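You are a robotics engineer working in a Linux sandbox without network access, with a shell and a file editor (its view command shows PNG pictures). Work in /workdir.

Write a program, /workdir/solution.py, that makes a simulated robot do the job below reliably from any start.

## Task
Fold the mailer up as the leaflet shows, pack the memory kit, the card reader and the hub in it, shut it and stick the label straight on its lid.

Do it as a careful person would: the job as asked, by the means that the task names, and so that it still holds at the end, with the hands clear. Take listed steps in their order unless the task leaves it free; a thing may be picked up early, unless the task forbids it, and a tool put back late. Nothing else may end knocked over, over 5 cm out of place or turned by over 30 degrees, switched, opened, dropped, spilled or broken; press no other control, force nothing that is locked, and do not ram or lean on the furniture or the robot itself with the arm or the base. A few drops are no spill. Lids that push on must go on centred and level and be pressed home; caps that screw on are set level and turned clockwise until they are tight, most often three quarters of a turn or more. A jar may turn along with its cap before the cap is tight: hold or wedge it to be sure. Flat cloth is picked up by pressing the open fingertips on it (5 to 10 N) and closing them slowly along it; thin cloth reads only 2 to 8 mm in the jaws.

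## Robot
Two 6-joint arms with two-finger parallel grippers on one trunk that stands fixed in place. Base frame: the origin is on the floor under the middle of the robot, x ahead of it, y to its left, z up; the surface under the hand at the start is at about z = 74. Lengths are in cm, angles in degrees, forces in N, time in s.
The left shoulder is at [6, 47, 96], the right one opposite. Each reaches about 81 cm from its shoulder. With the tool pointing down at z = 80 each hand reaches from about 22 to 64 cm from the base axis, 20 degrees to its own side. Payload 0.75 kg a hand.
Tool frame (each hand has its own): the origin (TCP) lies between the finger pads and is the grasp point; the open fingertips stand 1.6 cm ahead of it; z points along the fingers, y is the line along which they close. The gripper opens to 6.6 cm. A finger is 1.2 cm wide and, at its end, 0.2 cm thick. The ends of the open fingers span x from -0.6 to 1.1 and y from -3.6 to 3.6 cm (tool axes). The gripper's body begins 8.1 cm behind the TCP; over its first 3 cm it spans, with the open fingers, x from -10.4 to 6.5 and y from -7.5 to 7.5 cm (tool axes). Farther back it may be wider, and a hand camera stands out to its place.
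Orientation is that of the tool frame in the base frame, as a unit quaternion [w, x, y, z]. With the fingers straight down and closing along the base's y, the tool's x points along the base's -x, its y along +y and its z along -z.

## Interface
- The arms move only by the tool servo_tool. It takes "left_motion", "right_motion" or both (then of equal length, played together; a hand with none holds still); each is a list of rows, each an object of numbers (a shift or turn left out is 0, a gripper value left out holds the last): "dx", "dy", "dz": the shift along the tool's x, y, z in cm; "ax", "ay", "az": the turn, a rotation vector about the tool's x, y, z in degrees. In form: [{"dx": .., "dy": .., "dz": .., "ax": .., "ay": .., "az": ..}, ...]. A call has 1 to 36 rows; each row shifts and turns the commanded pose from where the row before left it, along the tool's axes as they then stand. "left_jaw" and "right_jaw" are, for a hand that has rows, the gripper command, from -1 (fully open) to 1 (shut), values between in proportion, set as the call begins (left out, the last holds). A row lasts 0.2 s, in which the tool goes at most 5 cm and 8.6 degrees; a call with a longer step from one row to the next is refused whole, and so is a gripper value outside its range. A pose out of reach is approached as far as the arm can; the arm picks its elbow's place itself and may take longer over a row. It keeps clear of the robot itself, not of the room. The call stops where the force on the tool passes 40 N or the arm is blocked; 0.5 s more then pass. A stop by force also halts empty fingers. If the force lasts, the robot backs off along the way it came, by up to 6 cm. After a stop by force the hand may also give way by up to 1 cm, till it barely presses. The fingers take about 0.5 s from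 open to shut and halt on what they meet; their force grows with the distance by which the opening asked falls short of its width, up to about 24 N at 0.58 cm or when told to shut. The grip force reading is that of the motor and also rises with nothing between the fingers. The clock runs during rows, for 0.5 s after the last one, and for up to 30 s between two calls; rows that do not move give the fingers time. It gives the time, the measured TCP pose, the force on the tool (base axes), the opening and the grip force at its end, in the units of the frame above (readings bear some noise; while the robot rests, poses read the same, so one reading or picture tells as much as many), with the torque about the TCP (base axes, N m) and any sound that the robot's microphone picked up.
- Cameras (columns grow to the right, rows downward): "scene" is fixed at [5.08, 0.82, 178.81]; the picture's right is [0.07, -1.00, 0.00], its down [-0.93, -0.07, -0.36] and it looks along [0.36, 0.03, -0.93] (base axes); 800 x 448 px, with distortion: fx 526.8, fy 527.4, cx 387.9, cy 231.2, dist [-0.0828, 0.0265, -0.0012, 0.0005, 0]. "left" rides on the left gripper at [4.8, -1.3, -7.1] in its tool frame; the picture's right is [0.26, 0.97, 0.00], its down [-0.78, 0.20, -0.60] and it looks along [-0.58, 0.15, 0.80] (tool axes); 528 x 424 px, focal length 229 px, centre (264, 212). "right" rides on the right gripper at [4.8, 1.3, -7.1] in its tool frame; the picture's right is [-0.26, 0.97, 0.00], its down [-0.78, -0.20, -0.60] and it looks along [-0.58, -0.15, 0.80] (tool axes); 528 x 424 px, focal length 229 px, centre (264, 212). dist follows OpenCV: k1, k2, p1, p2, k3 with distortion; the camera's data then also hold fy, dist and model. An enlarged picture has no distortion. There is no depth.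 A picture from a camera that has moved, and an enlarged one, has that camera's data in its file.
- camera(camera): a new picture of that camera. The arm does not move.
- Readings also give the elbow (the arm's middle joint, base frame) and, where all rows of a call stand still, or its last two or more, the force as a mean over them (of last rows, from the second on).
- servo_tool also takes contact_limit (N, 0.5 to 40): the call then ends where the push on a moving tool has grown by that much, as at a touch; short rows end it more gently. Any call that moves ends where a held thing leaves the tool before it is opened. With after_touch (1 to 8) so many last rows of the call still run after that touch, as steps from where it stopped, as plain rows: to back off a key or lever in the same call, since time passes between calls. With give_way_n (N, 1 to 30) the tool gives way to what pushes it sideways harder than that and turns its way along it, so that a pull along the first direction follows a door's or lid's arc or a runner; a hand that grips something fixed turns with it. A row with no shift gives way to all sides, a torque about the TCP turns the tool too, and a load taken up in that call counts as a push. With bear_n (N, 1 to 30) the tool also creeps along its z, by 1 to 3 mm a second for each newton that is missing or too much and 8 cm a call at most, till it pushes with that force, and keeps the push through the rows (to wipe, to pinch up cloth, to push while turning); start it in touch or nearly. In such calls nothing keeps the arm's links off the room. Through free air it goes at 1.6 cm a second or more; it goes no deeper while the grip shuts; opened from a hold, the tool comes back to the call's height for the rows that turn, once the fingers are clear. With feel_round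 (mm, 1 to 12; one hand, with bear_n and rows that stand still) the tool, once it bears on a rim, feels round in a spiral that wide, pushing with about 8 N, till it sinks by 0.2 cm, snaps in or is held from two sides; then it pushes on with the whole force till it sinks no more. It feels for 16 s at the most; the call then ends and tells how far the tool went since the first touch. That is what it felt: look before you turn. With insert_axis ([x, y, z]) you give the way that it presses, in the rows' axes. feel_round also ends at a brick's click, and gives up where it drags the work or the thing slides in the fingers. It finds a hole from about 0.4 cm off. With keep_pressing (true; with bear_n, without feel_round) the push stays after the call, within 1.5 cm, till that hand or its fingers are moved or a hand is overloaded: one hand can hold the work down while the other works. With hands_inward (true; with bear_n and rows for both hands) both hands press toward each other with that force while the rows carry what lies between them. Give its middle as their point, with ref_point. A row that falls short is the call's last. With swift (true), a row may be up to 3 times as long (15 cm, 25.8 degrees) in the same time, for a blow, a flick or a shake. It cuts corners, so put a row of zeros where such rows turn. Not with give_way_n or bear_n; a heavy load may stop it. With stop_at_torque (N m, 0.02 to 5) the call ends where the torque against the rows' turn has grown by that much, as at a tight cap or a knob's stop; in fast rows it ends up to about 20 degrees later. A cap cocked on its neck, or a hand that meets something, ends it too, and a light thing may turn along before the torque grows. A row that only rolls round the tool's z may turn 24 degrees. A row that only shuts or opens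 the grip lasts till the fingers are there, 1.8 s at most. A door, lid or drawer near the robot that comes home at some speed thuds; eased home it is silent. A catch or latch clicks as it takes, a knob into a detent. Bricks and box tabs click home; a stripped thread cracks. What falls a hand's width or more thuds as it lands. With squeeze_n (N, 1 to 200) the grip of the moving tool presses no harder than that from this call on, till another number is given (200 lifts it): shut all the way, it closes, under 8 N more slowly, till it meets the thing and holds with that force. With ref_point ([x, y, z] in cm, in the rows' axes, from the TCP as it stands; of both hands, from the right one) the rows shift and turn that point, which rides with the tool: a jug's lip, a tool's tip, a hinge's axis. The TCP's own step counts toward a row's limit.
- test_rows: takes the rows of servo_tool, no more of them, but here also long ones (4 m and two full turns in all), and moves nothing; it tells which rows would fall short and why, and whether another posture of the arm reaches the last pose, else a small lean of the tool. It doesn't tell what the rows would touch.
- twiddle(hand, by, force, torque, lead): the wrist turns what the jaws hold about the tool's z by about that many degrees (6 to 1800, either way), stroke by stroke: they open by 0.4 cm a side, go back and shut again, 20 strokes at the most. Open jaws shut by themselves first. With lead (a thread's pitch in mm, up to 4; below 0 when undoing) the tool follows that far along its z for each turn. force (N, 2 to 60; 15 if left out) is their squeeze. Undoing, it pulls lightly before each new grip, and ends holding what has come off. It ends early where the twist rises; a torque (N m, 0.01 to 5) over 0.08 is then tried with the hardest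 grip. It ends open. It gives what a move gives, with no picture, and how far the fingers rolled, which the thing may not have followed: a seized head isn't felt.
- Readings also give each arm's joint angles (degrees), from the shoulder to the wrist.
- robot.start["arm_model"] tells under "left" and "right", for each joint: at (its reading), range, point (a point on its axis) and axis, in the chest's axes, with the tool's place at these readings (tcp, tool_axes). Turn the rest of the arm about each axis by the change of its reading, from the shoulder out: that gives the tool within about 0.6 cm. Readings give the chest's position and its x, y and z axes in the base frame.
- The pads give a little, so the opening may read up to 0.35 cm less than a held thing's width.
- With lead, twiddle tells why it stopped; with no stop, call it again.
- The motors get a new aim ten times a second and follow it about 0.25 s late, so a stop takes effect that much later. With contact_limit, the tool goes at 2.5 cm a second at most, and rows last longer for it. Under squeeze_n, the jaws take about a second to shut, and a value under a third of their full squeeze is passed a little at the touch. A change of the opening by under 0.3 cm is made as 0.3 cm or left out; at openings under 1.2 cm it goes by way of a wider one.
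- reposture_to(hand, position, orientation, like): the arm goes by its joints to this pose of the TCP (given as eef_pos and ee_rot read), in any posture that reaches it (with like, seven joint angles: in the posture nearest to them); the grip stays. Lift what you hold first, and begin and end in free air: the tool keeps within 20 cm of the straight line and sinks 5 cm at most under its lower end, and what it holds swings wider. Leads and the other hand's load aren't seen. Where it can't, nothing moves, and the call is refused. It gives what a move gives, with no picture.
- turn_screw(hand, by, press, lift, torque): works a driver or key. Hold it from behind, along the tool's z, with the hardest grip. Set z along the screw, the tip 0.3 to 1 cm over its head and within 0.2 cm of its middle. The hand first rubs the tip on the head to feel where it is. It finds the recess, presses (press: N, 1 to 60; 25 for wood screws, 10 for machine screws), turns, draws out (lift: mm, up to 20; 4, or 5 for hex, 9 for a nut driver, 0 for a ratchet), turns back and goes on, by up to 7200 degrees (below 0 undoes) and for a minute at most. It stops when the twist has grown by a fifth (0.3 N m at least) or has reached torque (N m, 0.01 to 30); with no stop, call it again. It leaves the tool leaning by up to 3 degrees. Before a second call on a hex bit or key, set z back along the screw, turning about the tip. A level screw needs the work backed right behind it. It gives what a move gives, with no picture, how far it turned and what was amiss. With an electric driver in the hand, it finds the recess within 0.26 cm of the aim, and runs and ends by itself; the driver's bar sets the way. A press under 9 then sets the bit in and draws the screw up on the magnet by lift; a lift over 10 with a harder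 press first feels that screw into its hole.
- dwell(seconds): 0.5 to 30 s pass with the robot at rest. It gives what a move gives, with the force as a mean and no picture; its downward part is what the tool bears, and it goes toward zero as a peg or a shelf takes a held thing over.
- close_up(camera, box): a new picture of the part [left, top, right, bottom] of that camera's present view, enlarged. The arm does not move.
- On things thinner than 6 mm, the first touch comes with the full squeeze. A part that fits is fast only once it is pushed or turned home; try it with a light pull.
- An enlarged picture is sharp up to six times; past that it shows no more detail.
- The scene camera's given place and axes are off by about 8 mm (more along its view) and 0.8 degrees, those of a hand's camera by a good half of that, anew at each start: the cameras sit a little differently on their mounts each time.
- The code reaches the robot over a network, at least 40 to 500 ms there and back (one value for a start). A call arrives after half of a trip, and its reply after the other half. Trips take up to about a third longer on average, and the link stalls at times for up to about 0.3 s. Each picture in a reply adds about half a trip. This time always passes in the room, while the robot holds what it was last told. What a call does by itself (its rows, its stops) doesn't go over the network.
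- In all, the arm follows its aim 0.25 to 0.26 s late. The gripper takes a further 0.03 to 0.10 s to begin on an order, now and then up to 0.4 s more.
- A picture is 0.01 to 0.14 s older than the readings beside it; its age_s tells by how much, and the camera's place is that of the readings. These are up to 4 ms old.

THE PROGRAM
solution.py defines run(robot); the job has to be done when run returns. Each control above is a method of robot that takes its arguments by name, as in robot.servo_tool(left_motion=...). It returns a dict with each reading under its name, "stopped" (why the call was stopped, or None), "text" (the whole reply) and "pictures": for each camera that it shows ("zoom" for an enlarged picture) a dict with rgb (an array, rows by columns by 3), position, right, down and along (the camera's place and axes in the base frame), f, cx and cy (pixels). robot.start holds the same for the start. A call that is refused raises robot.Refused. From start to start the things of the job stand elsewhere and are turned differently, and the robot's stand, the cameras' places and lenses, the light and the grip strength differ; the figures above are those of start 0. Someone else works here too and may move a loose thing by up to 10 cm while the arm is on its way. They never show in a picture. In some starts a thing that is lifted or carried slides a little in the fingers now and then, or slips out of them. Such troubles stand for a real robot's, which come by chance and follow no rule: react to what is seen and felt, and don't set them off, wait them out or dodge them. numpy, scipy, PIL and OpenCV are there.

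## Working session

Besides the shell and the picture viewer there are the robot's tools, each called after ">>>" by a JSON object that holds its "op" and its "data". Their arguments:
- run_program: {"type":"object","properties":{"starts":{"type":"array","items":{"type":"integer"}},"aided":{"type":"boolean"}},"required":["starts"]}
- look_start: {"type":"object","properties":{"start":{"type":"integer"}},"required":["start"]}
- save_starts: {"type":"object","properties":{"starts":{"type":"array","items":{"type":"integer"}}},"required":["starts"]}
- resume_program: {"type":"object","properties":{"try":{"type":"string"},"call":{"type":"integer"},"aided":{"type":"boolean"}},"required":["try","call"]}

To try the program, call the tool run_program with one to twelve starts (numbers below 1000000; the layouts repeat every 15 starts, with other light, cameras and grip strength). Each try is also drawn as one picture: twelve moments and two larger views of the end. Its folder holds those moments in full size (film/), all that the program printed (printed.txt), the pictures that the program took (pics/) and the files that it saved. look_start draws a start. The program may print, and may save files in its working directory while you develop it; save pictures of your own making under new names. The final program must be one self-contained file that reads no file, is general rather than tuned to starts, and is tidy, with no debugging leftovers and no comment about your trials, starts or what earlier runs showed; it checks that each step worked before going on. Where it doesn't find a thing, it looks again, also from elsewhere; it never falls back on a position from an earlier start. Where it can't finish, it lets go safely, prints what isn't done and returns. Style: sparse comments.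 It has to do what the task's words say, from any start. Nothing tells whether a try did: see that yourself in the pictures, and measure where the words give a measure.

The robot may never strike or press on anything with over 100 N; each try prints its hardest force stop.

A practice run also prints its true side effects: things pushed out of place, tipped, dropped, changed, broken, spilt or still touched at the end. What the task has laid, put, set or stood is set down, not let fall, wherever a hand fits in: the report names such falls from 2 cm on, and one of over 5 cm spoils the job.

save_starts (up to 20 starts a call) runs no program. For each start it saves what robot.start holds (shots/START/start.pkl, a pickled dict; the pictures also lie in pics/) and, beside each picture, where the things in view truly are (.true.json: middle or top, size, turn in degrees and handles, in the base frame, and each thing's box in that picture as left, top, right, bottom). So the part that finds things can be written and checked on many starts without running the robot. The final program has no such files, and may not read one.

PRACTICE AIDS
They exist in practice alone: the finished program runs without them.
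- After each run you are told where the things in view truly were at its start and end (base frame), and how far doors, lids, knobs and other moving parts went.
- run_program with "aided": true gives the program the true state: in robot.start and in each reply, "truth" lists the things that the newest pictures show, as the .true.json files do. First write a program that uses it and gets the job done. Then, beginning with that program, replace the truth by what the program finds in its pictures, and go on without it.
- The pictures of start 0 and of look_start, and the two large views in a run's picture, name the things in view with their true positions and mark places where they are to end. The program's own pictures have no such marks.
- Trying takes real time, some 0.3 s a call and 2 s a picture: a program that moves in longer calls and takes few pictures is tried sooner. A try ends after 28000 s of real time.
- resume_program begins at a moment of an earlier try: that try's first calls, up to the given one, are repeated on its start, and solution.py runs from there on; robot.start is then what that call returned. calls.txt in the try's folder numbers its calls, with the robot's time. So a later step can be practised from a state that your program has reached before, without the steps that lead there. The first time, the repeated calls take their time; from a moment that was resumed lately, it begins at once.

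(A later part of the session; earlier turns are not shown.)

```bash
cd /workdir/dev; cat mot.py fold.py
```

```text
FRICTION=np.array([.3,.58,.53,.28,.18,.36])
STIFF=np.radians([71,250,240,60,75,16])
HANDS=('left','right')
SIDE={'left':-1,'right':1}
class Stuck(Exception): pass
class Arm:
    def __init__(s,name,start):
        s.name=name; s.model=Chain(start['arm_model'][name],np.array(start['chest position'])); s.chain=s.model
        s.read(start); s.aim=s.q.copy(); s.slip=np.array([0,-1.,0,0,0,0]); s.force=np.zeros(3); s.tip=np.array([.32,0,1.6])
        s.cmd=s.model.fk(s.command(s.aim))
        v=View(start['pictures'][name]); p,R=s.model.fk(s.q); s.eye=R.T@(v.pos0-p),R.T@v.R0; s.fix=np.zeros(15)
    def corrected(s,fix):
        c=copy.copy(s.model); c.at=c.at-fix[:6]; c.point=c.point+fix[12:]; c.tcp=c.tcp+fix[12:]; return c
    def camera(s,q,fix=None):
        fix=s.fix if fix is None else fix; p,R=s.corrected(fix).fk(q)
        return p+R@(s.eye[0]+fix[9:12]),R@Rv(fix[6:9])@s.eye[1],p
    def read(s,r):
        q=np.array(r[s.name+'_joint angles'])[[0,1,3,4,5,6]]
        s.raw=np.array(r[s.name+'_eef_pos']),qR(r[s.name+'_ee_rot'])
        s.q=.5*(q+s.model.ik(s.raw,q)); s.width=r[s.name+'_grip_width']
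    def command(s,q):
        p,R,pts,axs=s.model.frames(q)
        def torque(x,f,n=6): return np.einsum('ij,ij->i',np.cross(x-pts,f),axs)/100*(np.arange(6)<n)
        sag=torque(pts[2],[0,0,-4.],2)+torque(pts[4],[0,0,-5.],4)+torque(p-12*R[:,2],[0,0,-1.])
        return q+FRICTION*s.slip+(torque(p+R@s.tip,s.force)-sag)/STIFF
    def step(s,pose,force):
        q=s.chain.ik(pose,s.aim); s.slip=np.clip(s.slip+(q-s.aim)/.12,-1,1); s.aim=q; s.force=force
        return s.model.fk(s.command(q))
    def row(s,to):
        p,R=s.cmd; s.cmd=to
        return dict(zip(('dx','dy','dz','ax','ay','az'),map(float,(*(R.T@(to[0]-p)),*rv(R.T@to[1])))))
    def pose(s): return s.chain.fk(s.aim)
    def now(s): return s.chain.fk(s.q)
def line(a,b,n):
    d=rv(a[1].T@b[1]); return [(a[0]+(b[0]-a[0])*t,a[1]@Rv(d*t)) for t in np.arange(1,n+1)/n]
def steps(a,b,step): return np.linspace(a,b,int(np.ceil(abs(b-a)/step))+1)[1:]
class Bot:
    """Moves the fingertips through points given in the mailer's frame."""
    clicks=0; carrying=False
    def __init__(s,robot):
        s.robot=robot; s.r=robot.start; s.arm={h:Arm(h,s.r) for h in HANDS}; s.st=dict(x=36.,y=4.,yaw=-90.,**dict.fromkeys(HINGES,0.)); s.scene_fix=np.zeros(6)
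        s.scene=s.r['pictures']['scene']; s.gain={k:white_balance(pic) for k,pic in s.r['pictures'].items()}; s.held={}; s.tabs=dict(left=0,right=0); s.frame()
    def frame(s,st=None):
        st=st or s.st; s.c=np.array([st['x'],st['y'],TABLE]); s.G=Rz(st['yaw'])
    def play(s,paths,forces,jaw=None,free=False,**kw):
        todo={h:[s.arm[h].step((s.c+s.G@(p-R@s.arm[h].tip),s.G@R),f) for (p,R),f in zip(v,forces[h])] for h,v in paths.items()}; tries=0
        while any(todo.values()):
            last={h:s.arm[h].cmd for h in todo}; cmds={h:[] for h in todo}
            for to in zip(*todo.values()):
                n=max(max(np.linalg.norm(b[0]-a[0])/4.8,np.linalg.norm(rv(a[1].T@b[1]))/8.4,1) for a,b in zip(last.values(),to))
                for h,b in zip(todo,to): cmds[h]+=line(last[h],b,int(np.ceil(n))); last[h]=b
            before={h:a.cmd for h,a in s.arm.items()}
            s.r=s.robot.servo_tool(**{h+'_motion':[s.arm[h].row(c) for c in v[:36]] for h,v in cmds.items()},**{h+'_jaw':float(np.clip(1-w/3.3,-1,1)) for h,w in(jaw or {}).items()},**kw)
            stop=s.r['stopped']; s.clicks+=s.r['text'].count('click'); todo={h:v[36:] for h,v in cmds.items()}
            for a in s.arm.values(): a.read(s.r)
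            if not stop: continue
            for a in s.arm.values(): a.cmd=a.raw
            tries+=1
            if s.carrying or 'left the tool' not in s.r['text'] or tries>3:
                for a in s.arm.values(): a.aim=a.q.copy(); a.force=np.zeros(3)
                return stop
            k=int(re.search(r'stopped in row (\d+)',s.r['text'] +'stopped in row 1').group(1))-1; n=len(next(iter(cmds.values())))
            todo={h:[cmds[h][i] if h in cmds else before[h] for i in[k,*range(k,n)]] for h in HANDS}
        if free:
            for h in paths:
                a=s.arm[h]; a.cmd=a.model.fk(a.command(a.aim)+.6*(a.q-a.aim)*(np.abs(a.slip)>.99))
    def at(s,h,real=False):
        a=s.arm[h]; p,R=a.now() if real else a.pose(); return s.G.T@(p+R@a.tip-s.c),s.G.T@R
    def lag(s,h): return s.at(h,True)[0]-s.at(h)[0]
    def tip(s,**t):
        for h,y in t.items(): s.arm[h].tip=np.array([.32,y,1.6])
    def mv(s,step=3.,jaw=None,force={},free=False,turn=6.,kw={},rows=2,**to):
        to={h:v if isinstance(v,list) else [v] for h,v in to.items()}
        segs=max(map(len,to.values())); cur={h:s.at(h) for h in to}; paths={h:[] for h in to}
        for i in range(segs):
            nxt={h:v[min(i,len(v)-1)] for h,v in to.items()}
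            nxt={h:(cur[h][0] if p is None else np.array(p,float),cur[h][1] if R is None else R) for h,(p,R) in nxt.items()}
            n=max(max(np.linalg.norm(nxt[h][0]-cur[h][0])/step,np.linalg.norm(rv(cur[h][1].T@nxt[h][1]))/turn,1 if segs>1 else rows) for h in to)
            for h in to: paths[h]+=line(cur[h],nxt[h],int(np.ceil(n)))
            cur=nxt
        forces={}
        for h,v in paths.items():
            f0=s.arm[h].force; f1=s.G@np.array(force[h],float) if h in force else f0
            forces[h]=[f0+(f1-f0)*min(1,(k+1)/min(len(v),4)) for k in range(len(v))]
        return s.play(paths,forces,jaw,free,**kw)
    def path(s,A,jaw=None,**fn):
        P={h:[f(a) for a in A] for h,f in fn.items()}
        return s.play({h:[(np.array(p[0],float),p[1]) for p in v] for h,v in P.items()},{h:[s.G@np.array(p[2],float) for p in v] for h,v in P.items()},jaw)
    def press(s,**f): return s.mv(rows=4,force=f,**{h:(None,None) for h in f})
    def grip(s,**j): return s.mv(rows=3,jaw=j,**{h:(None,None) for h in j})
    def land(s,**to):
        for z in (4,1.2): s.mv(free=True,step=2 if z==4 else 1,**{h:(np.add(p,[0,0,z]),R) for h,(p,R) in to.items()})
        return s.mv(step=.4,**to)
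    def feel(s,h,p,R):
        p=np.array([p[0],p[1],0.]); a=s.arm[h]; s.land(**{h:(p+[0,0,.3],R)})
        for z in(-.2,-.5,-.8):
            s.mv(step=.15,force={h:(0,0,-4)},**{h:(p+[0,0,z],R)})
            if s.lag(h)[2]>.15: break
        dz=s.at(h,True)[0][2]; a.fix[14]-=dz; a.chain=a.corrected(a.fix)
        s.mv(force={h:(0,0,-1)},**{h:(p,R)})
    def hand_view(s,h,sd=(.3,.15)):
        a=s.arm[h]; r=s.robot.camera(camera=h); v=View(r['pictures'][h],s.gain[h],sd); v.q=a.q.copy()
        v.pos0,v.R0,v.pivot=a.camera(v.q); return v
    def scene_view(s,P=None,size=None,sd=(.1,.1)):
        if P is None: pic=s.robot.camera(camera='scene')['pictures']['scene']
        else:
            v=View(s.scene); v.fix=s.scene_fix; x,y=v.project(np.array(P,float)); H,W=v.shape
            h=min(v.pic['f']*size/v.local(P)[2]/2,H/2); w=h*W/H; x=np.clip(x,w,W-w); y=np.clip(y,h,H-h)
            pic=s.robot.close_up(camera='scene',box=[int(x-w),int(y-h),int(x+w),int(y+h)])['pictures']['zoom']
        v=View(pic,s.gain['scene'],sd); v.fix=s.scene_fix.copy(); return v
OPEN=6.6
def outward(h,lean=0,tv=0,roll=0): return ori(90-SIDE[h]*(90+roll),SIDE[h]*lean,tv)
def across(h,lean=0,tv=0): return ori(-90,SIDE[h]*lean,tv)
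def letter(h): return h[0].upper()
def proud(R,normal,length):
    """How far the last stretch of the shut fingers stands out from their tip along a normal."""
    x,y,z=normal@R; return max(abs(x)*(.6+.3*t)+abs(y)*(.2+.4*t)-z*t for t in(0,length))
def viewpoint(h,kind='side'):
    u,v,z,R={'side':(17,-2,15,outward(h,20)),'front':(11,-6,14,across(h,12)),'end':(19,-6,12,across(h,8)),'rear':(16,12,13,outward(h,20)),'aft':(18,4,14,outward(h,20))}[kind]
    return np.array([SIDE[h]*u,v,z],float),R
LABEL_SPOT=np.array([1,0,6.65]); LABEL_GRIP=np.array([1.6,-3.1,0]); LABEL_TOOL=Rz(-10)@across('right',70)
class Folder(Bot):
    """The folding moves; h is the hand that works and o the one that holds the mailer down."""
    prised=False
    def park(s):
        for h in list(s.held): s.release(h)
        s.tip(left=0,right=0); s.mv(free=True,jaw=dict(left=OPEN,right=OPEN),**{h:viewpoint(h) for h in HANDS})
    def take_views(s,kinds):
        free=[h for h in HANDS if h not in s.held]; views=[]; s.tip(**dict.fromkeys(free,0))
        for kind in kinds:
            s.mv(free=True,jaw=dict.fromkeys(free,OPEN),**{h:viewpoint(h,kind) for h in free}); views+=[s.hand_view(h) for h in free]
        return views
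    def pinch(s,h):
        s.grip(**{h:0}); return s.arm[h].width>.05
    def hold(s,h,p,R,width,force):
        if s.held.get(h)!=p:
            for k in list(s.held): s.release(k)
            s.tip(**{h:0}); s.mv(free=True,jaw={h:width},**{h:[((SIDE[h]*9,-1,14),R),(np.add(p,[0,0,8]),R)]}); s.land(**{h:(p,R)}); s.held[h]=p
        s.press(**{h:(0,0,-force)})
    def unhold(s,h):
        s.held.pop(h,None); s.press(**{h:(0,0,0)}); p,R=s.at(h); s.mv(free=True,**{h:(p+[0,0,3],R)})
    def release(s,h):
        s.unhold(h); p,R=s.at(h); s.mv(free=True,**{h:[((p[0]+SIDE[h]*2,min(p[1],0),11),R),viewpoint(h)]})
    def bear_down(s,h,arc,angle,goal):
        force=14; seen=[]
        for _ in range(24):
            a=angle(*s.at(h,True)); seen.append(a)
            if a>goal or len(seen)>6 and a<seen[-4]+.5: break
            force=np.clip(force+np.clip(30-np.linalg.norm(s.r[h+'_force']),-3,3),10,28); p,R,F=arc(min(a+5,goal+2))
            if s.mv(rows=4,force={h:np.array(F)*force/np.linalg.norm(F)},**{h:(p,R)}): force-=8
        return a
    def front_wall(s,h,o,push=12):
        sd=SIDE[h]; a0=max(s.st['front'],0); first=a0<3 or a0<12 and not s.prised; s.prised=first; gap=min(6.4*cs(a0)[1],2); u=sd*4.5
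        s.hold(o,(-sd*1,5.8,.3),outward(o,38),OPEN,17); H=s.at(o); s.tip(**{h:sd*3.3})
        def arc(a):
            c,n=cs(a); F=np.interp(a,[0,25,60],[push,push*.85,0])*np.interp(a0,[2,8],[1,.6]); N=np.interp(a,[a0,a0+8],[0,4.5])
            edge=on_panel(dict(front=min(a,90)),'front',u,np.interp(a,[25,60],[-11.4,-11.6]),0)-[0,0,np.interp(a,[50,90],[gap+.05,1.2])]
            face=on_panel(dict(front=a),'front',u,np.interp(a,[90,130],[-10.6,-11]),0)
            return edge if a<=90 else face,outward(h,np.interp(a,[30,90],[0,22]),np.interp(a,[0,30],[-7,-2])),(0,F*c+N*n*np.interp(a,[132,145],[1,.6]),-F*n+N*c)
        def holder(a): return (*H,(0,-np.interp(a,[30,60,130],[arc(a0)[2][1]*.7,3,1]),-17))
        p,R,F=arc(a0); s.mv(free=True,jaw={h:OPEN},**{h:((sd*8,-11,10),outward(h,10))})
        s.feel(h,p+[0,-1.6,0],R); s.mv(step=.3,**{h:(p+[0,-.6,0],R)}); s.mv(step=.3,force={h:F,o:holder(0)[2]},**{h:(p,R),o:(None,None)})
        s.path(steps(a0,30 if first else 135,3),**{h:arc,o:holder})
        if not first:
            reached=s.bear_down(h,arc,lambda p,R:180-np.degrees(np.arcsin(np.clip((p[2]-.3)/5.6,0,1))),145)
            s.path(steps(reached,105,6),**{h:lambda a:(*arc(a)[:2],(0,0,0))})
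        p,R=s.at(h); s.mv(free=True,force={h:(0,0,0),o:(0,0,-17)},**{h:[(p+[0,-1.5,2],R),(p+[sd*2,-1.5,5],outward(h,20))],o:(None,None)})
        s.observe('side',**dict(front=6) if first else dict(front=85,earFL=-8,earFR=-8))
    def back_wall(s,h,o):
        s.hold(o,(SIDE[h]*2,-2,.4),outward(o,25,-8),0,16)
        if s.st['lid']+s.st['back']<8:
            s.prise_lid(h,o); s.observe('rear',lid=20,back=2)
        elif s.raise_lid(h,o):
            s.haul_back(h,o); s.park(); s.observe('front','side',back=84,lid=-33,earBL=-38,earBR=-38)
        else: s.observe('rear',lid=45,back=4)
    def lid_tool(s,h,a,lean=0,tv=0): return Rz(-SIDE[h]*np.degrees(np.arctan(.35*max(cs(a)[0],0))))@outward(h,lean,tv)
    def prise_lid(s,h,o,push=10):
        sd=SIDE[h]; s.tip(**{h:-sd*3.3}); s.mv(free=True,jaw={h:OPEN},**{h:((sd*12,18,11),s.lid_tool(h,0,10))})
        def arc(a):
            c,n=cs(a); N=np.interp(a,[0,14],[0,2.5]); back=min(a/2,14)
            return on_panel(dict(back=back,lid=a-back),'lid',sd*10.2,20.6)-[0,0,.2],s.lid_tool(h,a,0,np.interp(a,[0,30],[8,2])),(-sd*.33*push,-push*c-N*n,-push*n+N*c)
        p,R,F=arc(0); s.feel(h,p+[sd*.5,1.5,0],R); s.mv(step=.3,**{h:(p+[sd*.2,.6,0],R)})
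        s.mv(step=.3,force={h:F,o:(sd*2,push*.65,-17)},**{h:(p,R),o:(None,None)}); s.path(steps(0,48,3),**{h:arc})
        s.mv(free=True,step=1.5,force={h:(0,0,0),o:(0,0,-16)},**{h:(s.at(h)[0]+[sd*1,3.5,.5],None),o:(None,None)})
        s.mv(free=True,**{h:(s.at(h)[0]+[sd*4,-1,4],outward(h,20))})
    def raise_lid(s,h,o):
        sd=SIDE[h]; s.tip(**{h:-sd*3.3}); a0=s.st['lid']+s.st['back']; gap=min(9*cs(a0)[1],1.8)
        def arc(a):
            c,n=cs(a); back=s.st['back']+np.interp(a,[a0,a0+20],[0,8]); N=np.interp(a,[a0,a0+15],[0,3]); F=np.interp(a,[0,50],[4,0])
            p=on_panel(dict(back=back,lid=a-back),'lid',sd*np.interp(a,[60,90],[10.4,8.3]),20.8,0)-[0,0,np.interp(a,[45,65,90],[gap,2,4.3])]
            return p,s.lid_tool(h,a,np.interp(a,[25,85],[0,25]),np.interp(a,[0,30],[8,0])),(-sd*.33*(F+N*n),-F*c-N*n,-F*n+N*c)
        p,R,F=arc(a0); s.mv(free=True,jaw={h:OPEN},**{h:(p+[sd*3,1.3,8],s.lid_tool(h,a0,15))})
        s.land(**{h:(p+[sd*.4,1.3,0],R)}); s.mv(step=.4,force={h:F,o:(0,2,-16)},**{h:(p,R),o:(None,None)})
        s.path(steps(a0,90,3),**{h:arc}); p,R=s.at(h); s.tip(**{h:0})
        for w in(5,3.5,2,0): s.mv(jaw={h:w},**{h:(p+[0,-w/2-.15,0],R)})
        if s.pinch(h): return True
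        s.grip(**{h:3}); s.mv(free=True,force={h:(0,0,0)},**{h:(p+[sd*9,0,6],R)})
    def haul_back(s,h,o):
        sd=SIDE[h]
        def at(a,lid): return on_panel(dict(back=a,lid=lid-a),'lid',sd*8.3,16.6),outward(h,25,90-lid)
        def arc(a):
            c,n=cs(a); k=np.interp(a,[120,132],[0,1])
            return *at(a,np.interp(a,[10,55,105,120,135,150],[90,90,64,62,85,105])),(1-k)*np.interp(a,[8,20],[0,5])*np.array([0,-n,c])+k*np.array([0,0,-10])
        s.path(steps(s.st['back']+8,122,4),**{h:arc})
        s.held.pop(o); s.press(**{o:(0,0,0)}); p,R=s.at(o); s.mv(free=True,**{o:[(p+[-sd*1,0,2],R),(p+[-sd*18,0,8],R)]})
        s.path(steps(122,140,3),**{h:arc})
        s.bear_down(h,arc,lambda p,R:180-np.degrees(np.arcsin(np.clip((p[2]-.15-4.73*np.hypot(R[0,1],R[1,1]))/6.46,0,1))),160)
        s.mv(step=1,force={h:(0,0,-12)},**{h:[at(166,lid) for lid in(100,90,80)]})
        s.path(steps(166,95,5),**{h:lambda a:(*at(a,np.interp(a,[95,130,166],[58,62,80])),(0,0,np.interp(a,[130,166],[0,-12])))})
        s.grip(**{h:4}); p,R=s.at(h); s.mv(free=True,**{h:(p+R@[5,0,-8],R)})
    def fold_ear(s,h,o,wall,top=168):
        sd=SIDE[h]; name='ear'+letter(wall)+letter(h); vs=1 if wall=='back' else -1; e0=s.st[name]; s.hold(o,(-sd*1.9,-1,.3),across(o),OPEN,20); s.tip(**{h:0})
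        def arc(e,off=0,load=1):
            R,t=panel_frames({**s.st,name:e})[name]
            return R@[sd*12.7,vs*np.interp(e,[10,55],[7.9 if wall=='back' else 6.4,7.9]),-.2-off]+t,Rz(-sd*vs*np.interp(e,[60,172],[0,24]))@outward(h,45),R[:,2]*load*np.interp(e,[e0,e0+20],[0,2.5])
        p,R,_=arc(e0,1.6)
        s.mv(free=True,jaw={h:0},**{h:[((sd*18,p[1]*.5,11),R),(p+[sd*5.5,0,5.5],R),(p+[sd*2,0,2],R),(p,R)]})
        s.mv(step=.5,**{h:arc(e0)[:2]}); H=s.at(o); s.path(steps(e0,top,5),**{h:arc,o:lambda e:(*H,arc(e)[2]*[-1,-1,0]+[0,0,-20])}); s.press(**{o:(0,0,-20)})
        s.path(steps(top,80,8),**{h:lambda e:arc(e,.3,0)}); s.mv(free=True,**{h:(s.at(h)[0]+[sd*5,0,6],None)})
        s.observe('aft' if wall=='front' else 'side',**{name:88,wall:s.st[wall]-6})
    def square_walls(s,h,o):
        """Takes the back and the front ear by the top and swings their walls upright again."""
        sd=SIDE[h]; R=across(h,14,-10); s.hold(o,(-sd*3,-1.3,.3),across(o,0,-9),2,20); s.tip(**{h:0})
        for wall,vs in(('back',1),('front',-1)):
            ear='ear'+letter(wall)+letter(h); a0=min(s.st[wall],84); p=on_panel(s.st,ear,sd*11.7,vs*10)
            def arc(a): return on_panel({wall:a,ear:90},ear,sd*11.7,vs*10),R,ramp(a,a0,a0+6)*np.array([0,-vs*3.5,-2])
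            s.mv(free=True,jaw={h:3.3},**{h:(p+[sd*2,0,7],R)}); s.land(**{h:(p,R)}); s.mv(rows=3,jaw={h:1.4},**{h:arc(a0)[:2]})
            s.grip(**{h:0}); s.path(steps(a0,99,2.5),**{h:arc}); s.mv(force={h:(0,0,0)},**{h:arc(93)[:2]})
            s.grip(**{h:2.6}); s.mv(free=True,**{h:(s.at(h)[0]+[sd*1.3,0,5],R)})
        s.observe('aft',front=84,back=87)
    def tuck_ears(s,h):
        sd=SIDE[h]; R=outward(h,45); s.tip(**{h:0}); s.mv(free=True,jaw={h:4},**{h:[((sd*15,0,9),R),((sd*12,0,2.7),R)]})
        s.mv(step=.6,force={h:(-sd*3,0,0)},**{h:((sd*7.2,0,2.7),R)}); s.mv(step=.6,force={h:(0,0,0)},**{h:((sd*11,0,2.7),R)})
        s.mv(free=True,**{h:((sd*15,0,9),R)})
    def side_wall(s,h,o):
        n=letter(h)
        if s.st['outer'+n]>22: return s.roll_side(h,o)
        s.hold(o,(SIDE[o]*3,-1,.3),across(o,0,-10),4,17)
        if s.st['inner'+n]>6:
            s.raise_side(h,o); s.observe('end',**{'outer'+n:34,'top'+n:-3,'inner'+n:s.st['inner'+n]+4})
        else:
            if h=='right': s.tuck_ears(h)
            s.prise_side(h,o); s.observe('end',**{'inner'+n:13})
    def prise_side(s,h,o,push=8):
        sd=SIDE[h]; n='inner'+letter(h); s.tip(**{h:-sd*3.3}); s.mv(free=True,jaw={h:OPEN},**{h:((sd*22,0,10),across(h))})
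        def arc(a):
            c,k=cs(a); N=np.interp(a,[0,12],[0,3.3]); F=np.interp(a,[0,35,60],[push,push,push*.6])
            return on_panel({n:a},n,sd*22.3,0)-[0,0,np.interp(a,[0,60],[.2,.4])],across(h,np.interp(a,[0,14],[7,0])),(-sd*(F*c+N*k),0,-F*k+N*c)
        p,R,F=arc(0); s.feel(h,p+[sd*1.4,0,0],R); s.mv(step=.3,**{h:(p+[sd*.4,0,0],R)}); s.mv(step=.3,force={h:F,o:(sd*5,0,-17)},**{h:(p,R),o:(None,None)})
        a=45; s.path(steps(0,a,3),**{h:arc})
        while a<64 and s.at(h,True)[0][2]<4.3: s.path(steps(a,a+3,1.5),**{h:arc}); a+=3
        s.mv(free=True,step=1.5,force={h:(0,0,0),o:(0,0,-17)},**{h:(s.at(h)[0]+[sd*3,0,1.5],across(h,10)),o:(None,None)})
    def raise_side(s,h,o):
        sd=SIDE[h]; n=letter(h); s.tip(**{h:-sd*3.3}); c0=s.st['inner'+n]; c1=10+c0/.56; gap=min(6.2*cs(c0)[1]-.1,1.8)
        def arc(a):
            g={'outer'+n:max(a,0),'top'+n:np.interp(a,[-10,14,40],[0,10,6]),'inner'+n:np.interp(a,[-10,14,40],[c0,c1,c1-5])}; t=sum(g.values())
            edge=on_panel(g,'inner'+n,sd*22.7,0,0)-[0,0,gap]; face=on_panel(g,'inner'+n,sd*(22.7-gap),0,0)
            return edge if t<90 else face,across(h,np.interp(t,[60,100],[8,15])),np.interp(a,[-10,10,30,70],[0,1,.7,.5])*np.array([-sd*4,0,1.5])
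        p,R,_=arc(-10); s.mv(free=True,jaw={h:OPEN},**{h:(p+[sd*1.3,0,8],R)}); s.land(**{h:(p+[sd*1.3,0,0],R)}); s.mv(step=.5,**{h:(p,R)})
        s.path(steps(-10,70,2.5),**{h:arc})
        s.path(steps(70,35,6),**{h:lambda a:(arc(a)[0]+[sd*(70-a)/12,0,0],arc(a)[1],(0,0,0))}); s.mv(free=True,**{h:(s.at(h)[0]+[sd*2,0,5],None)})
    def raise_tent(s,h,a0,width):
        """Pushes up a side wall whose inner wall is already bent over, and closes the fingers to either side of its ridge."""
        sd=SIDE[h]; n='outer'+letter(h); s.tip(**{h:-sd*3.3})
        def arc(a): return on_panel({n:a},n,sd*14.7,0,0),across(h,np.interp(a,[60,90],[45,35]),np.interp(a,[60,90],[0,-6])),(-sd*2*ramp(a,a0,a0+15),0,0)
        p,R,_=arc(a0-15); s.mv(free=True,jaw={h:OPEN},**{h:[(p+[sd*4,0,7],R),(p+[sd*2,0,2],R)]}); s.mv(step=.7,**{h:(p,R)}); s.path(steps(a0-15,90,4),**{h:arc})
        for w in steps(OPEN,width,1.2): s.tip(**{h:-sd*w/2}); s.mv(jaw={h:w},**{h:arc(90)[:2]})
    def roll_side(s,h,o):
        """Rolls the inner wall over the ears, pinches it to the outer wall and presses the ridge till both tabs click."""
        sd=SIDE[h]; n=letter(h); a0=s.st['outer'+n]; tented=s.st['top'+n]+s.st['inner'+n]>60
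        c0=min(s.st['inner'+n],30); c1=min(10+c0/.56,48); t0=min(a0,55)+c0; t1=96+c0+(c1-c0)*.35; t2=104+c1; t3=178+c1
        def shape(t):
            a=np.interp(t,[t0,t1],[t0-c0,91]); b=np.interp(t,[t0,t1,t2,t3],[0,5,13,87]); lean=np.interp(t,[185,225,250,270],[35,15,3,5])
            d=np.interp(t,[120,150],[1.7,1.3]) if t<180 else np.interp(t,[252,270],[1.25/cs(min(t,252)-180)[0],4.7])
            F,c=panel_frames({'outer'+n:a,'top'+n:b,'inner'+n:t-a-b})['inner'+n]; p=F@[sd*(16.5+d),0,0]+c; edge=F@[sd*22.7,0,0]+c
            if t<80: p[2]=max(p[2],edge[2]-3.3); p[0]=edge[0]-sd*(edge[2]-p[2])*.2
            N=np.interp(t,[t0,t1,t2,t2+15],[0,3,24/(d+.5),21/(d+.5)]); T=np.interp(t,[t1,t2,200,230],[0,.25,.25,.5])*N
            return p,across(h,lean,np.interp(t,[150,205],[0,-10])),F@[sd*T,0,N]*[np.interp(t,[180,195],[1,0]),1,1],(9.48-sd*p[0])/cs(lean)[0]
        if s.st['outer'+letter(o)]<80: s.hold(o,(-sd*4.3,-.6,.3),across(o,18,-11),0,20)
        else:
            if o in s.held: s.release(o)
            s.seat(o,15,8.3)
        s.clicks=0; T=[181,200,220,235,244,252,261,270]
        if tented: s.raise_tent(h,a0,shape(T[0])[3])
        else:
            p,R,_,_=shape(t0); off=np.array([sd*2,0,3*max(-cs(t0)[0],0)]); s.tip(**{h:sd*1.8}); T.insert(0,t2+12)
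            s.mv(free=True,jaw={h:3.6},**{h:[(p+off+[sd*.5,0,6],R),(p+off,R)]}); s.mv(step=.5,**{h:(p,R)}); s.path(steps(t0,T[0],3),**{h:shape})
        for start,end in zip(T,T[1:]):
            w=shape(end)[3]; s.tip(**{h:sd*w/2}); s.path(steps(start,end,3),jaw={h:w},**{h:shape})
        s.grip(**{h:0}); s.tip(**{h:0}); p=s.at(h)[0]; pinched=s.arm[h].width<1.8
        for lift,push in((.4,10),(.4,14)) if pinched else ():
            s.mv(force={h:(0,0,0)},**{h:(p+[0,0,lift],across(h,8+10*lift,-10))})
            s.mv(force={h:(0,0,-push)},**{h:(p+[0,0,-.4],across(h,0,-10))})
            if s.clicks>1: break
        s.mv(force={h:(0,0,0)},**{h:(s.at(h,True)[0],None)}); s.grip(**{h:3.6}); s.mv(free=True,**{h:(s.at(h)[0]+[0,1.2,7],None)})
        if pinched and s.clicks<2: s.seat(h,20,8.3); s.unhold(h)
        s.tabs[h]+=s.clicks; s.unhold(o); s.mv(free=True,**{o:(s.at(o)[0]+[0,0,6],None)}); s.park()
        s.observe('front','side',front=88,back=86,**{'outer'+n:90,'top'+n:88,'inner'+n:92,'earF'+n:90,'earB'+n:90})
        if s.st['outer'+n]<75: s.tabs[h]=0
    def seat(s,h,force=18,u=8.4,v=0,width=5):
        """Presses two fingertips on the ridge of a side wall."""
        sd=SIDE[h]; R=outward(h,55); s.tip(**{h:0}); p=np.array([sd*u,v,7.05])
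        s.mv(free=True,jaw={h:width},**{h:(p+[0,0,4],R)}); s.land(**{h:(p,R)}); s.press(**{h:(0,0,-force)})
    def fold_wing(s,h,o):
        sd=SIDE[h]; n='wing'+letter(h); L0=s.st['lid']; w0=np.clip(s.st[n],0,90); s.tip(**{h:0})
        def arc(w,off=0,load=1):
            W=[14,50,90,130,175]; k=ramp(w,w0-10,w0+14); tool=Rz(-sd*np.interp(w,W,[0,0,5,15,20]))@outward(h,np.interp(w,W,[55,48,42,38,32]))
            R,t=panel_frames({**s.st,n:max(w,w0),'lid':L0+k*np.interp(w,W,[24,22,10,-11,-25] if w0<20 else [20,16,5,-13,-25])})[n]
            return R@[sd*np.interp(w,W,[12.6,12.5,12.3,12.3,12.6]),17.2,-proud(tool,R[:,2],1.4)-off]+t,tool,R[:,2]*load*k*3.5
        p,R,_=arc(w0-10,1.5); s.mv(free=True,jaw={h:0},**{h:[((sd*20,0,14),R),(p+[sd*7,0,1],R),(p,R)]})
        s.hold(o,(sd*2.5,-.5,.3),outward(o,18,-6),1.5,20); s.mv(step=.5,**{h:arc(w0-10)[:2]}); s.path(steps(w0-10,115,4),**{h:arc})
        top=115 if np.linalg.norm(s.lag(h))>1.5 else 170; s.path(steps(114,top,4),**{h:arc})
        s.path(steps(top,80,8),**{h:lambda w:arc(w,.5,0)}); s.mv(free=True,**{h:(s.at(h)[0]+[sd*7,-2,2],None)})
        s.unhold(o); s.mv(free=True,**{o:(s.at(o)[0]+[0,-2,7],None)}); s.park(); s.observe('front','side',lid=-38,**{n:94})
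    def fold_flap(s,h,o):
        sd=SIDE[h]; L0=s.st['lid']+s.st['back']-90
        def at(L,tilt): return on_panel(dict(back=90,lid=L),'flap',-sd*1,22.6,.35),outward(h,np.interp(tilt,[20,50],[12,5]),-tilt)
        def arc(k,load=1): return *at(L0+k*(-62-L0),20+k*39),np.array([0,3,-3*k])*load
        s.seat(o,19); p,R=at(L0,20); s.tip(**{h:sd*3.3})
        s.mv(free=True,jaw={h:OPEN},**{h:[((sd*12,0,20),R),(p-R[:,2]*7+[0,-.5,0],R)]}); s.mv(step=1,**{h:(p+[0,-.5,0],R)})
        for w in(5.2,3.8,2.4,1.2,0): s.tip(**{h:sd*w/2}); s.mv(jaw={h:w},force={h:(0,3,0)},**{h:(p,R)})
        s.grip(**{h:0}); s.path(steps(0,1,.06),**{h:arc}); s.path(steps(1,.25,.1),**{h:lambda k:arc(k,0)})
        s.grip(**{h:3.3}); p,R=s.at(h); s.mv(free=True,**{h:(p-R[:,2]*9,R)}); s.unhold(o); s.park(); s.observe('side',lid=-39,flap=67)
    def shut(s,h,o):
        """One finger brings the lid over while the other bends the flap in; the holder leaves before the lid reaches it."""
        sd=SIDE[h]; L0=s.st['lid']+s.st['back']-90; f0=min(s.st['flap'],72); s.tip(**{h:-sd*3.3}); bias=np.zeros(3)
        def arc(t):
            L=np.interp(t,[L0,38,50,70,110],[L0,38,44,49,89]); f=np.interp(t,[L0,0,50,70,79,110],[f0,f0+6,f0+6,112,110,90]); g=dict(back=90,lid=L,flap=f)
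            c,n=cs(f); d=np.sqrt(6.6**2-(5*n)**2)-5*c; d=np.interp(t,[38,50],[-1.2,d]) if t<=79 else np.interp(t,[79,90,110],[d,5.9,4.6])
            A=on_panel(g,'lid' if d>0 else 'flap',0,22.25-d+.1*np.sign(d),0); front=max(on_panel(g,'flap',0,27.1,0)[2],7.5)
            tilt=np.degrees(np.arcsin(np.clip((front-A[2])/6.6,-1,1))); tilt=np.interp(t,[L0,0,30,46,50],[-15,0,8,8,tilt]) if t<=79 else np.interp(t,[79,110],[tilt,3])
            return A+bias,outward(h,np.interp(t,[20,45],[18,10]),tilt),(0,np.interp(t,[L0,0,38,50,70,110],[0,-2,0,0,2,0]),np.interp(t,[L0,0,38,79,110],[0,-1,-2,-3,-8]))
        s.seat(o,19,8.4,-2,4.2); p,R,_=arc(L0); H=s.at(o); holder={o:lambda t:(*H,(sd*1,-.7*arc(t)[2][1],-19))}
        s.mv(free=True,jaw={h:OPEN},**{h:[((sd*12,0,20),R),(p-R[:,2]*8+[0,1,0],R)]}); s.mv(step=1,**{h:(p+[0,1,0],R)}); s.mv(step=.5,**{h:(p,R)})
        T=[L0,0,22,38,44,50,57,64,70,76,82,110]
        for t0,t1 in zip(T,T[1:]):
            if t0==82: s.press(**{o:(0,0,0)}); s.mv(free=True,**{o:(H[0]+[-sd*6,0,1],None)}); holder={}
            if s.path(steps(t0,t1,4 if t1<=38 else 1.5),**{h:arc},**holder): break
            bias[:]=np.clip(bias-.6*(s.lag(h)+bias),-1,1)
        s.press(left=(0,0,0),right=(0,0,0)); s.mv(free=True,**{k:(s.at(k)[0]+[SIDE[k]*2,0,7],None) for k in HANDS}); s.park(); s.observe('front','side',lid=91,flap=88)
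    def item_path(s,h,o):
        """The way in over the side wall, ahead of the lid's wing."""
        s.mv(step=1.5,**{h:[(p,outward(h)) for p in((SIDE[h]*18,-4,9),(0,-3.3,9),(0,.2,9))]})
    def lay_label(s,h,o,p=LABEL_SPOT+LABEL_GRIP,R=LABEL_TOOL):
        """Rolls the label down from its free end, pins it with the other hand, draws the fingers out and rubs it on."""
        s.tip(left=0,right=0); Q=outward(o,25); c=LABEL_SPOT
        s.mv(step=.5,**{h:(p+[-.4,0,2.6],R)}); s.mv(step=.2,**{h:[(p+[-.3,0,1.6],R),(p+[0,0,.6],R)]})
        s.mv(free=True,jaw={o:3},**{o:(c+[-2,1.5,5],Q)}); s.land(**{o:(c+[-2,1.5,0],Q)}); s.press(**{o:(0,0,-8)})
        s.carrying=False; p=p+[0,0,1.1]; s.mv(rows=5,jaw={h:1.3},**{h:(p,R)}); s.mv(step=.4,**{h:(p-R[:,2]*6,R)})
        s.mv(free=True,**{h:[(p+[8,0,5],R),((18,-2,16),across(h,30))]})
        for u,w in((0,2),(0,6.4),(2.2,6.4),(2.2,2),(-2.2,6.4),(-2.2,2)):
            s.mv(step=1,force={o:(0,0,0)},**{o:(s.at(o)[0]+[0,0,1.5],None)}); s.mv(rows=3,jaw={o:w},**{o:(c+[u,0,1.5],Q)})
            s.mv(step=.4,force={o:(0,0,-8)},**{o:(c+[u,0,0],Q)}); s.press(**{o:(0,0,-8)})
        s.unhold(o); s.park()
```

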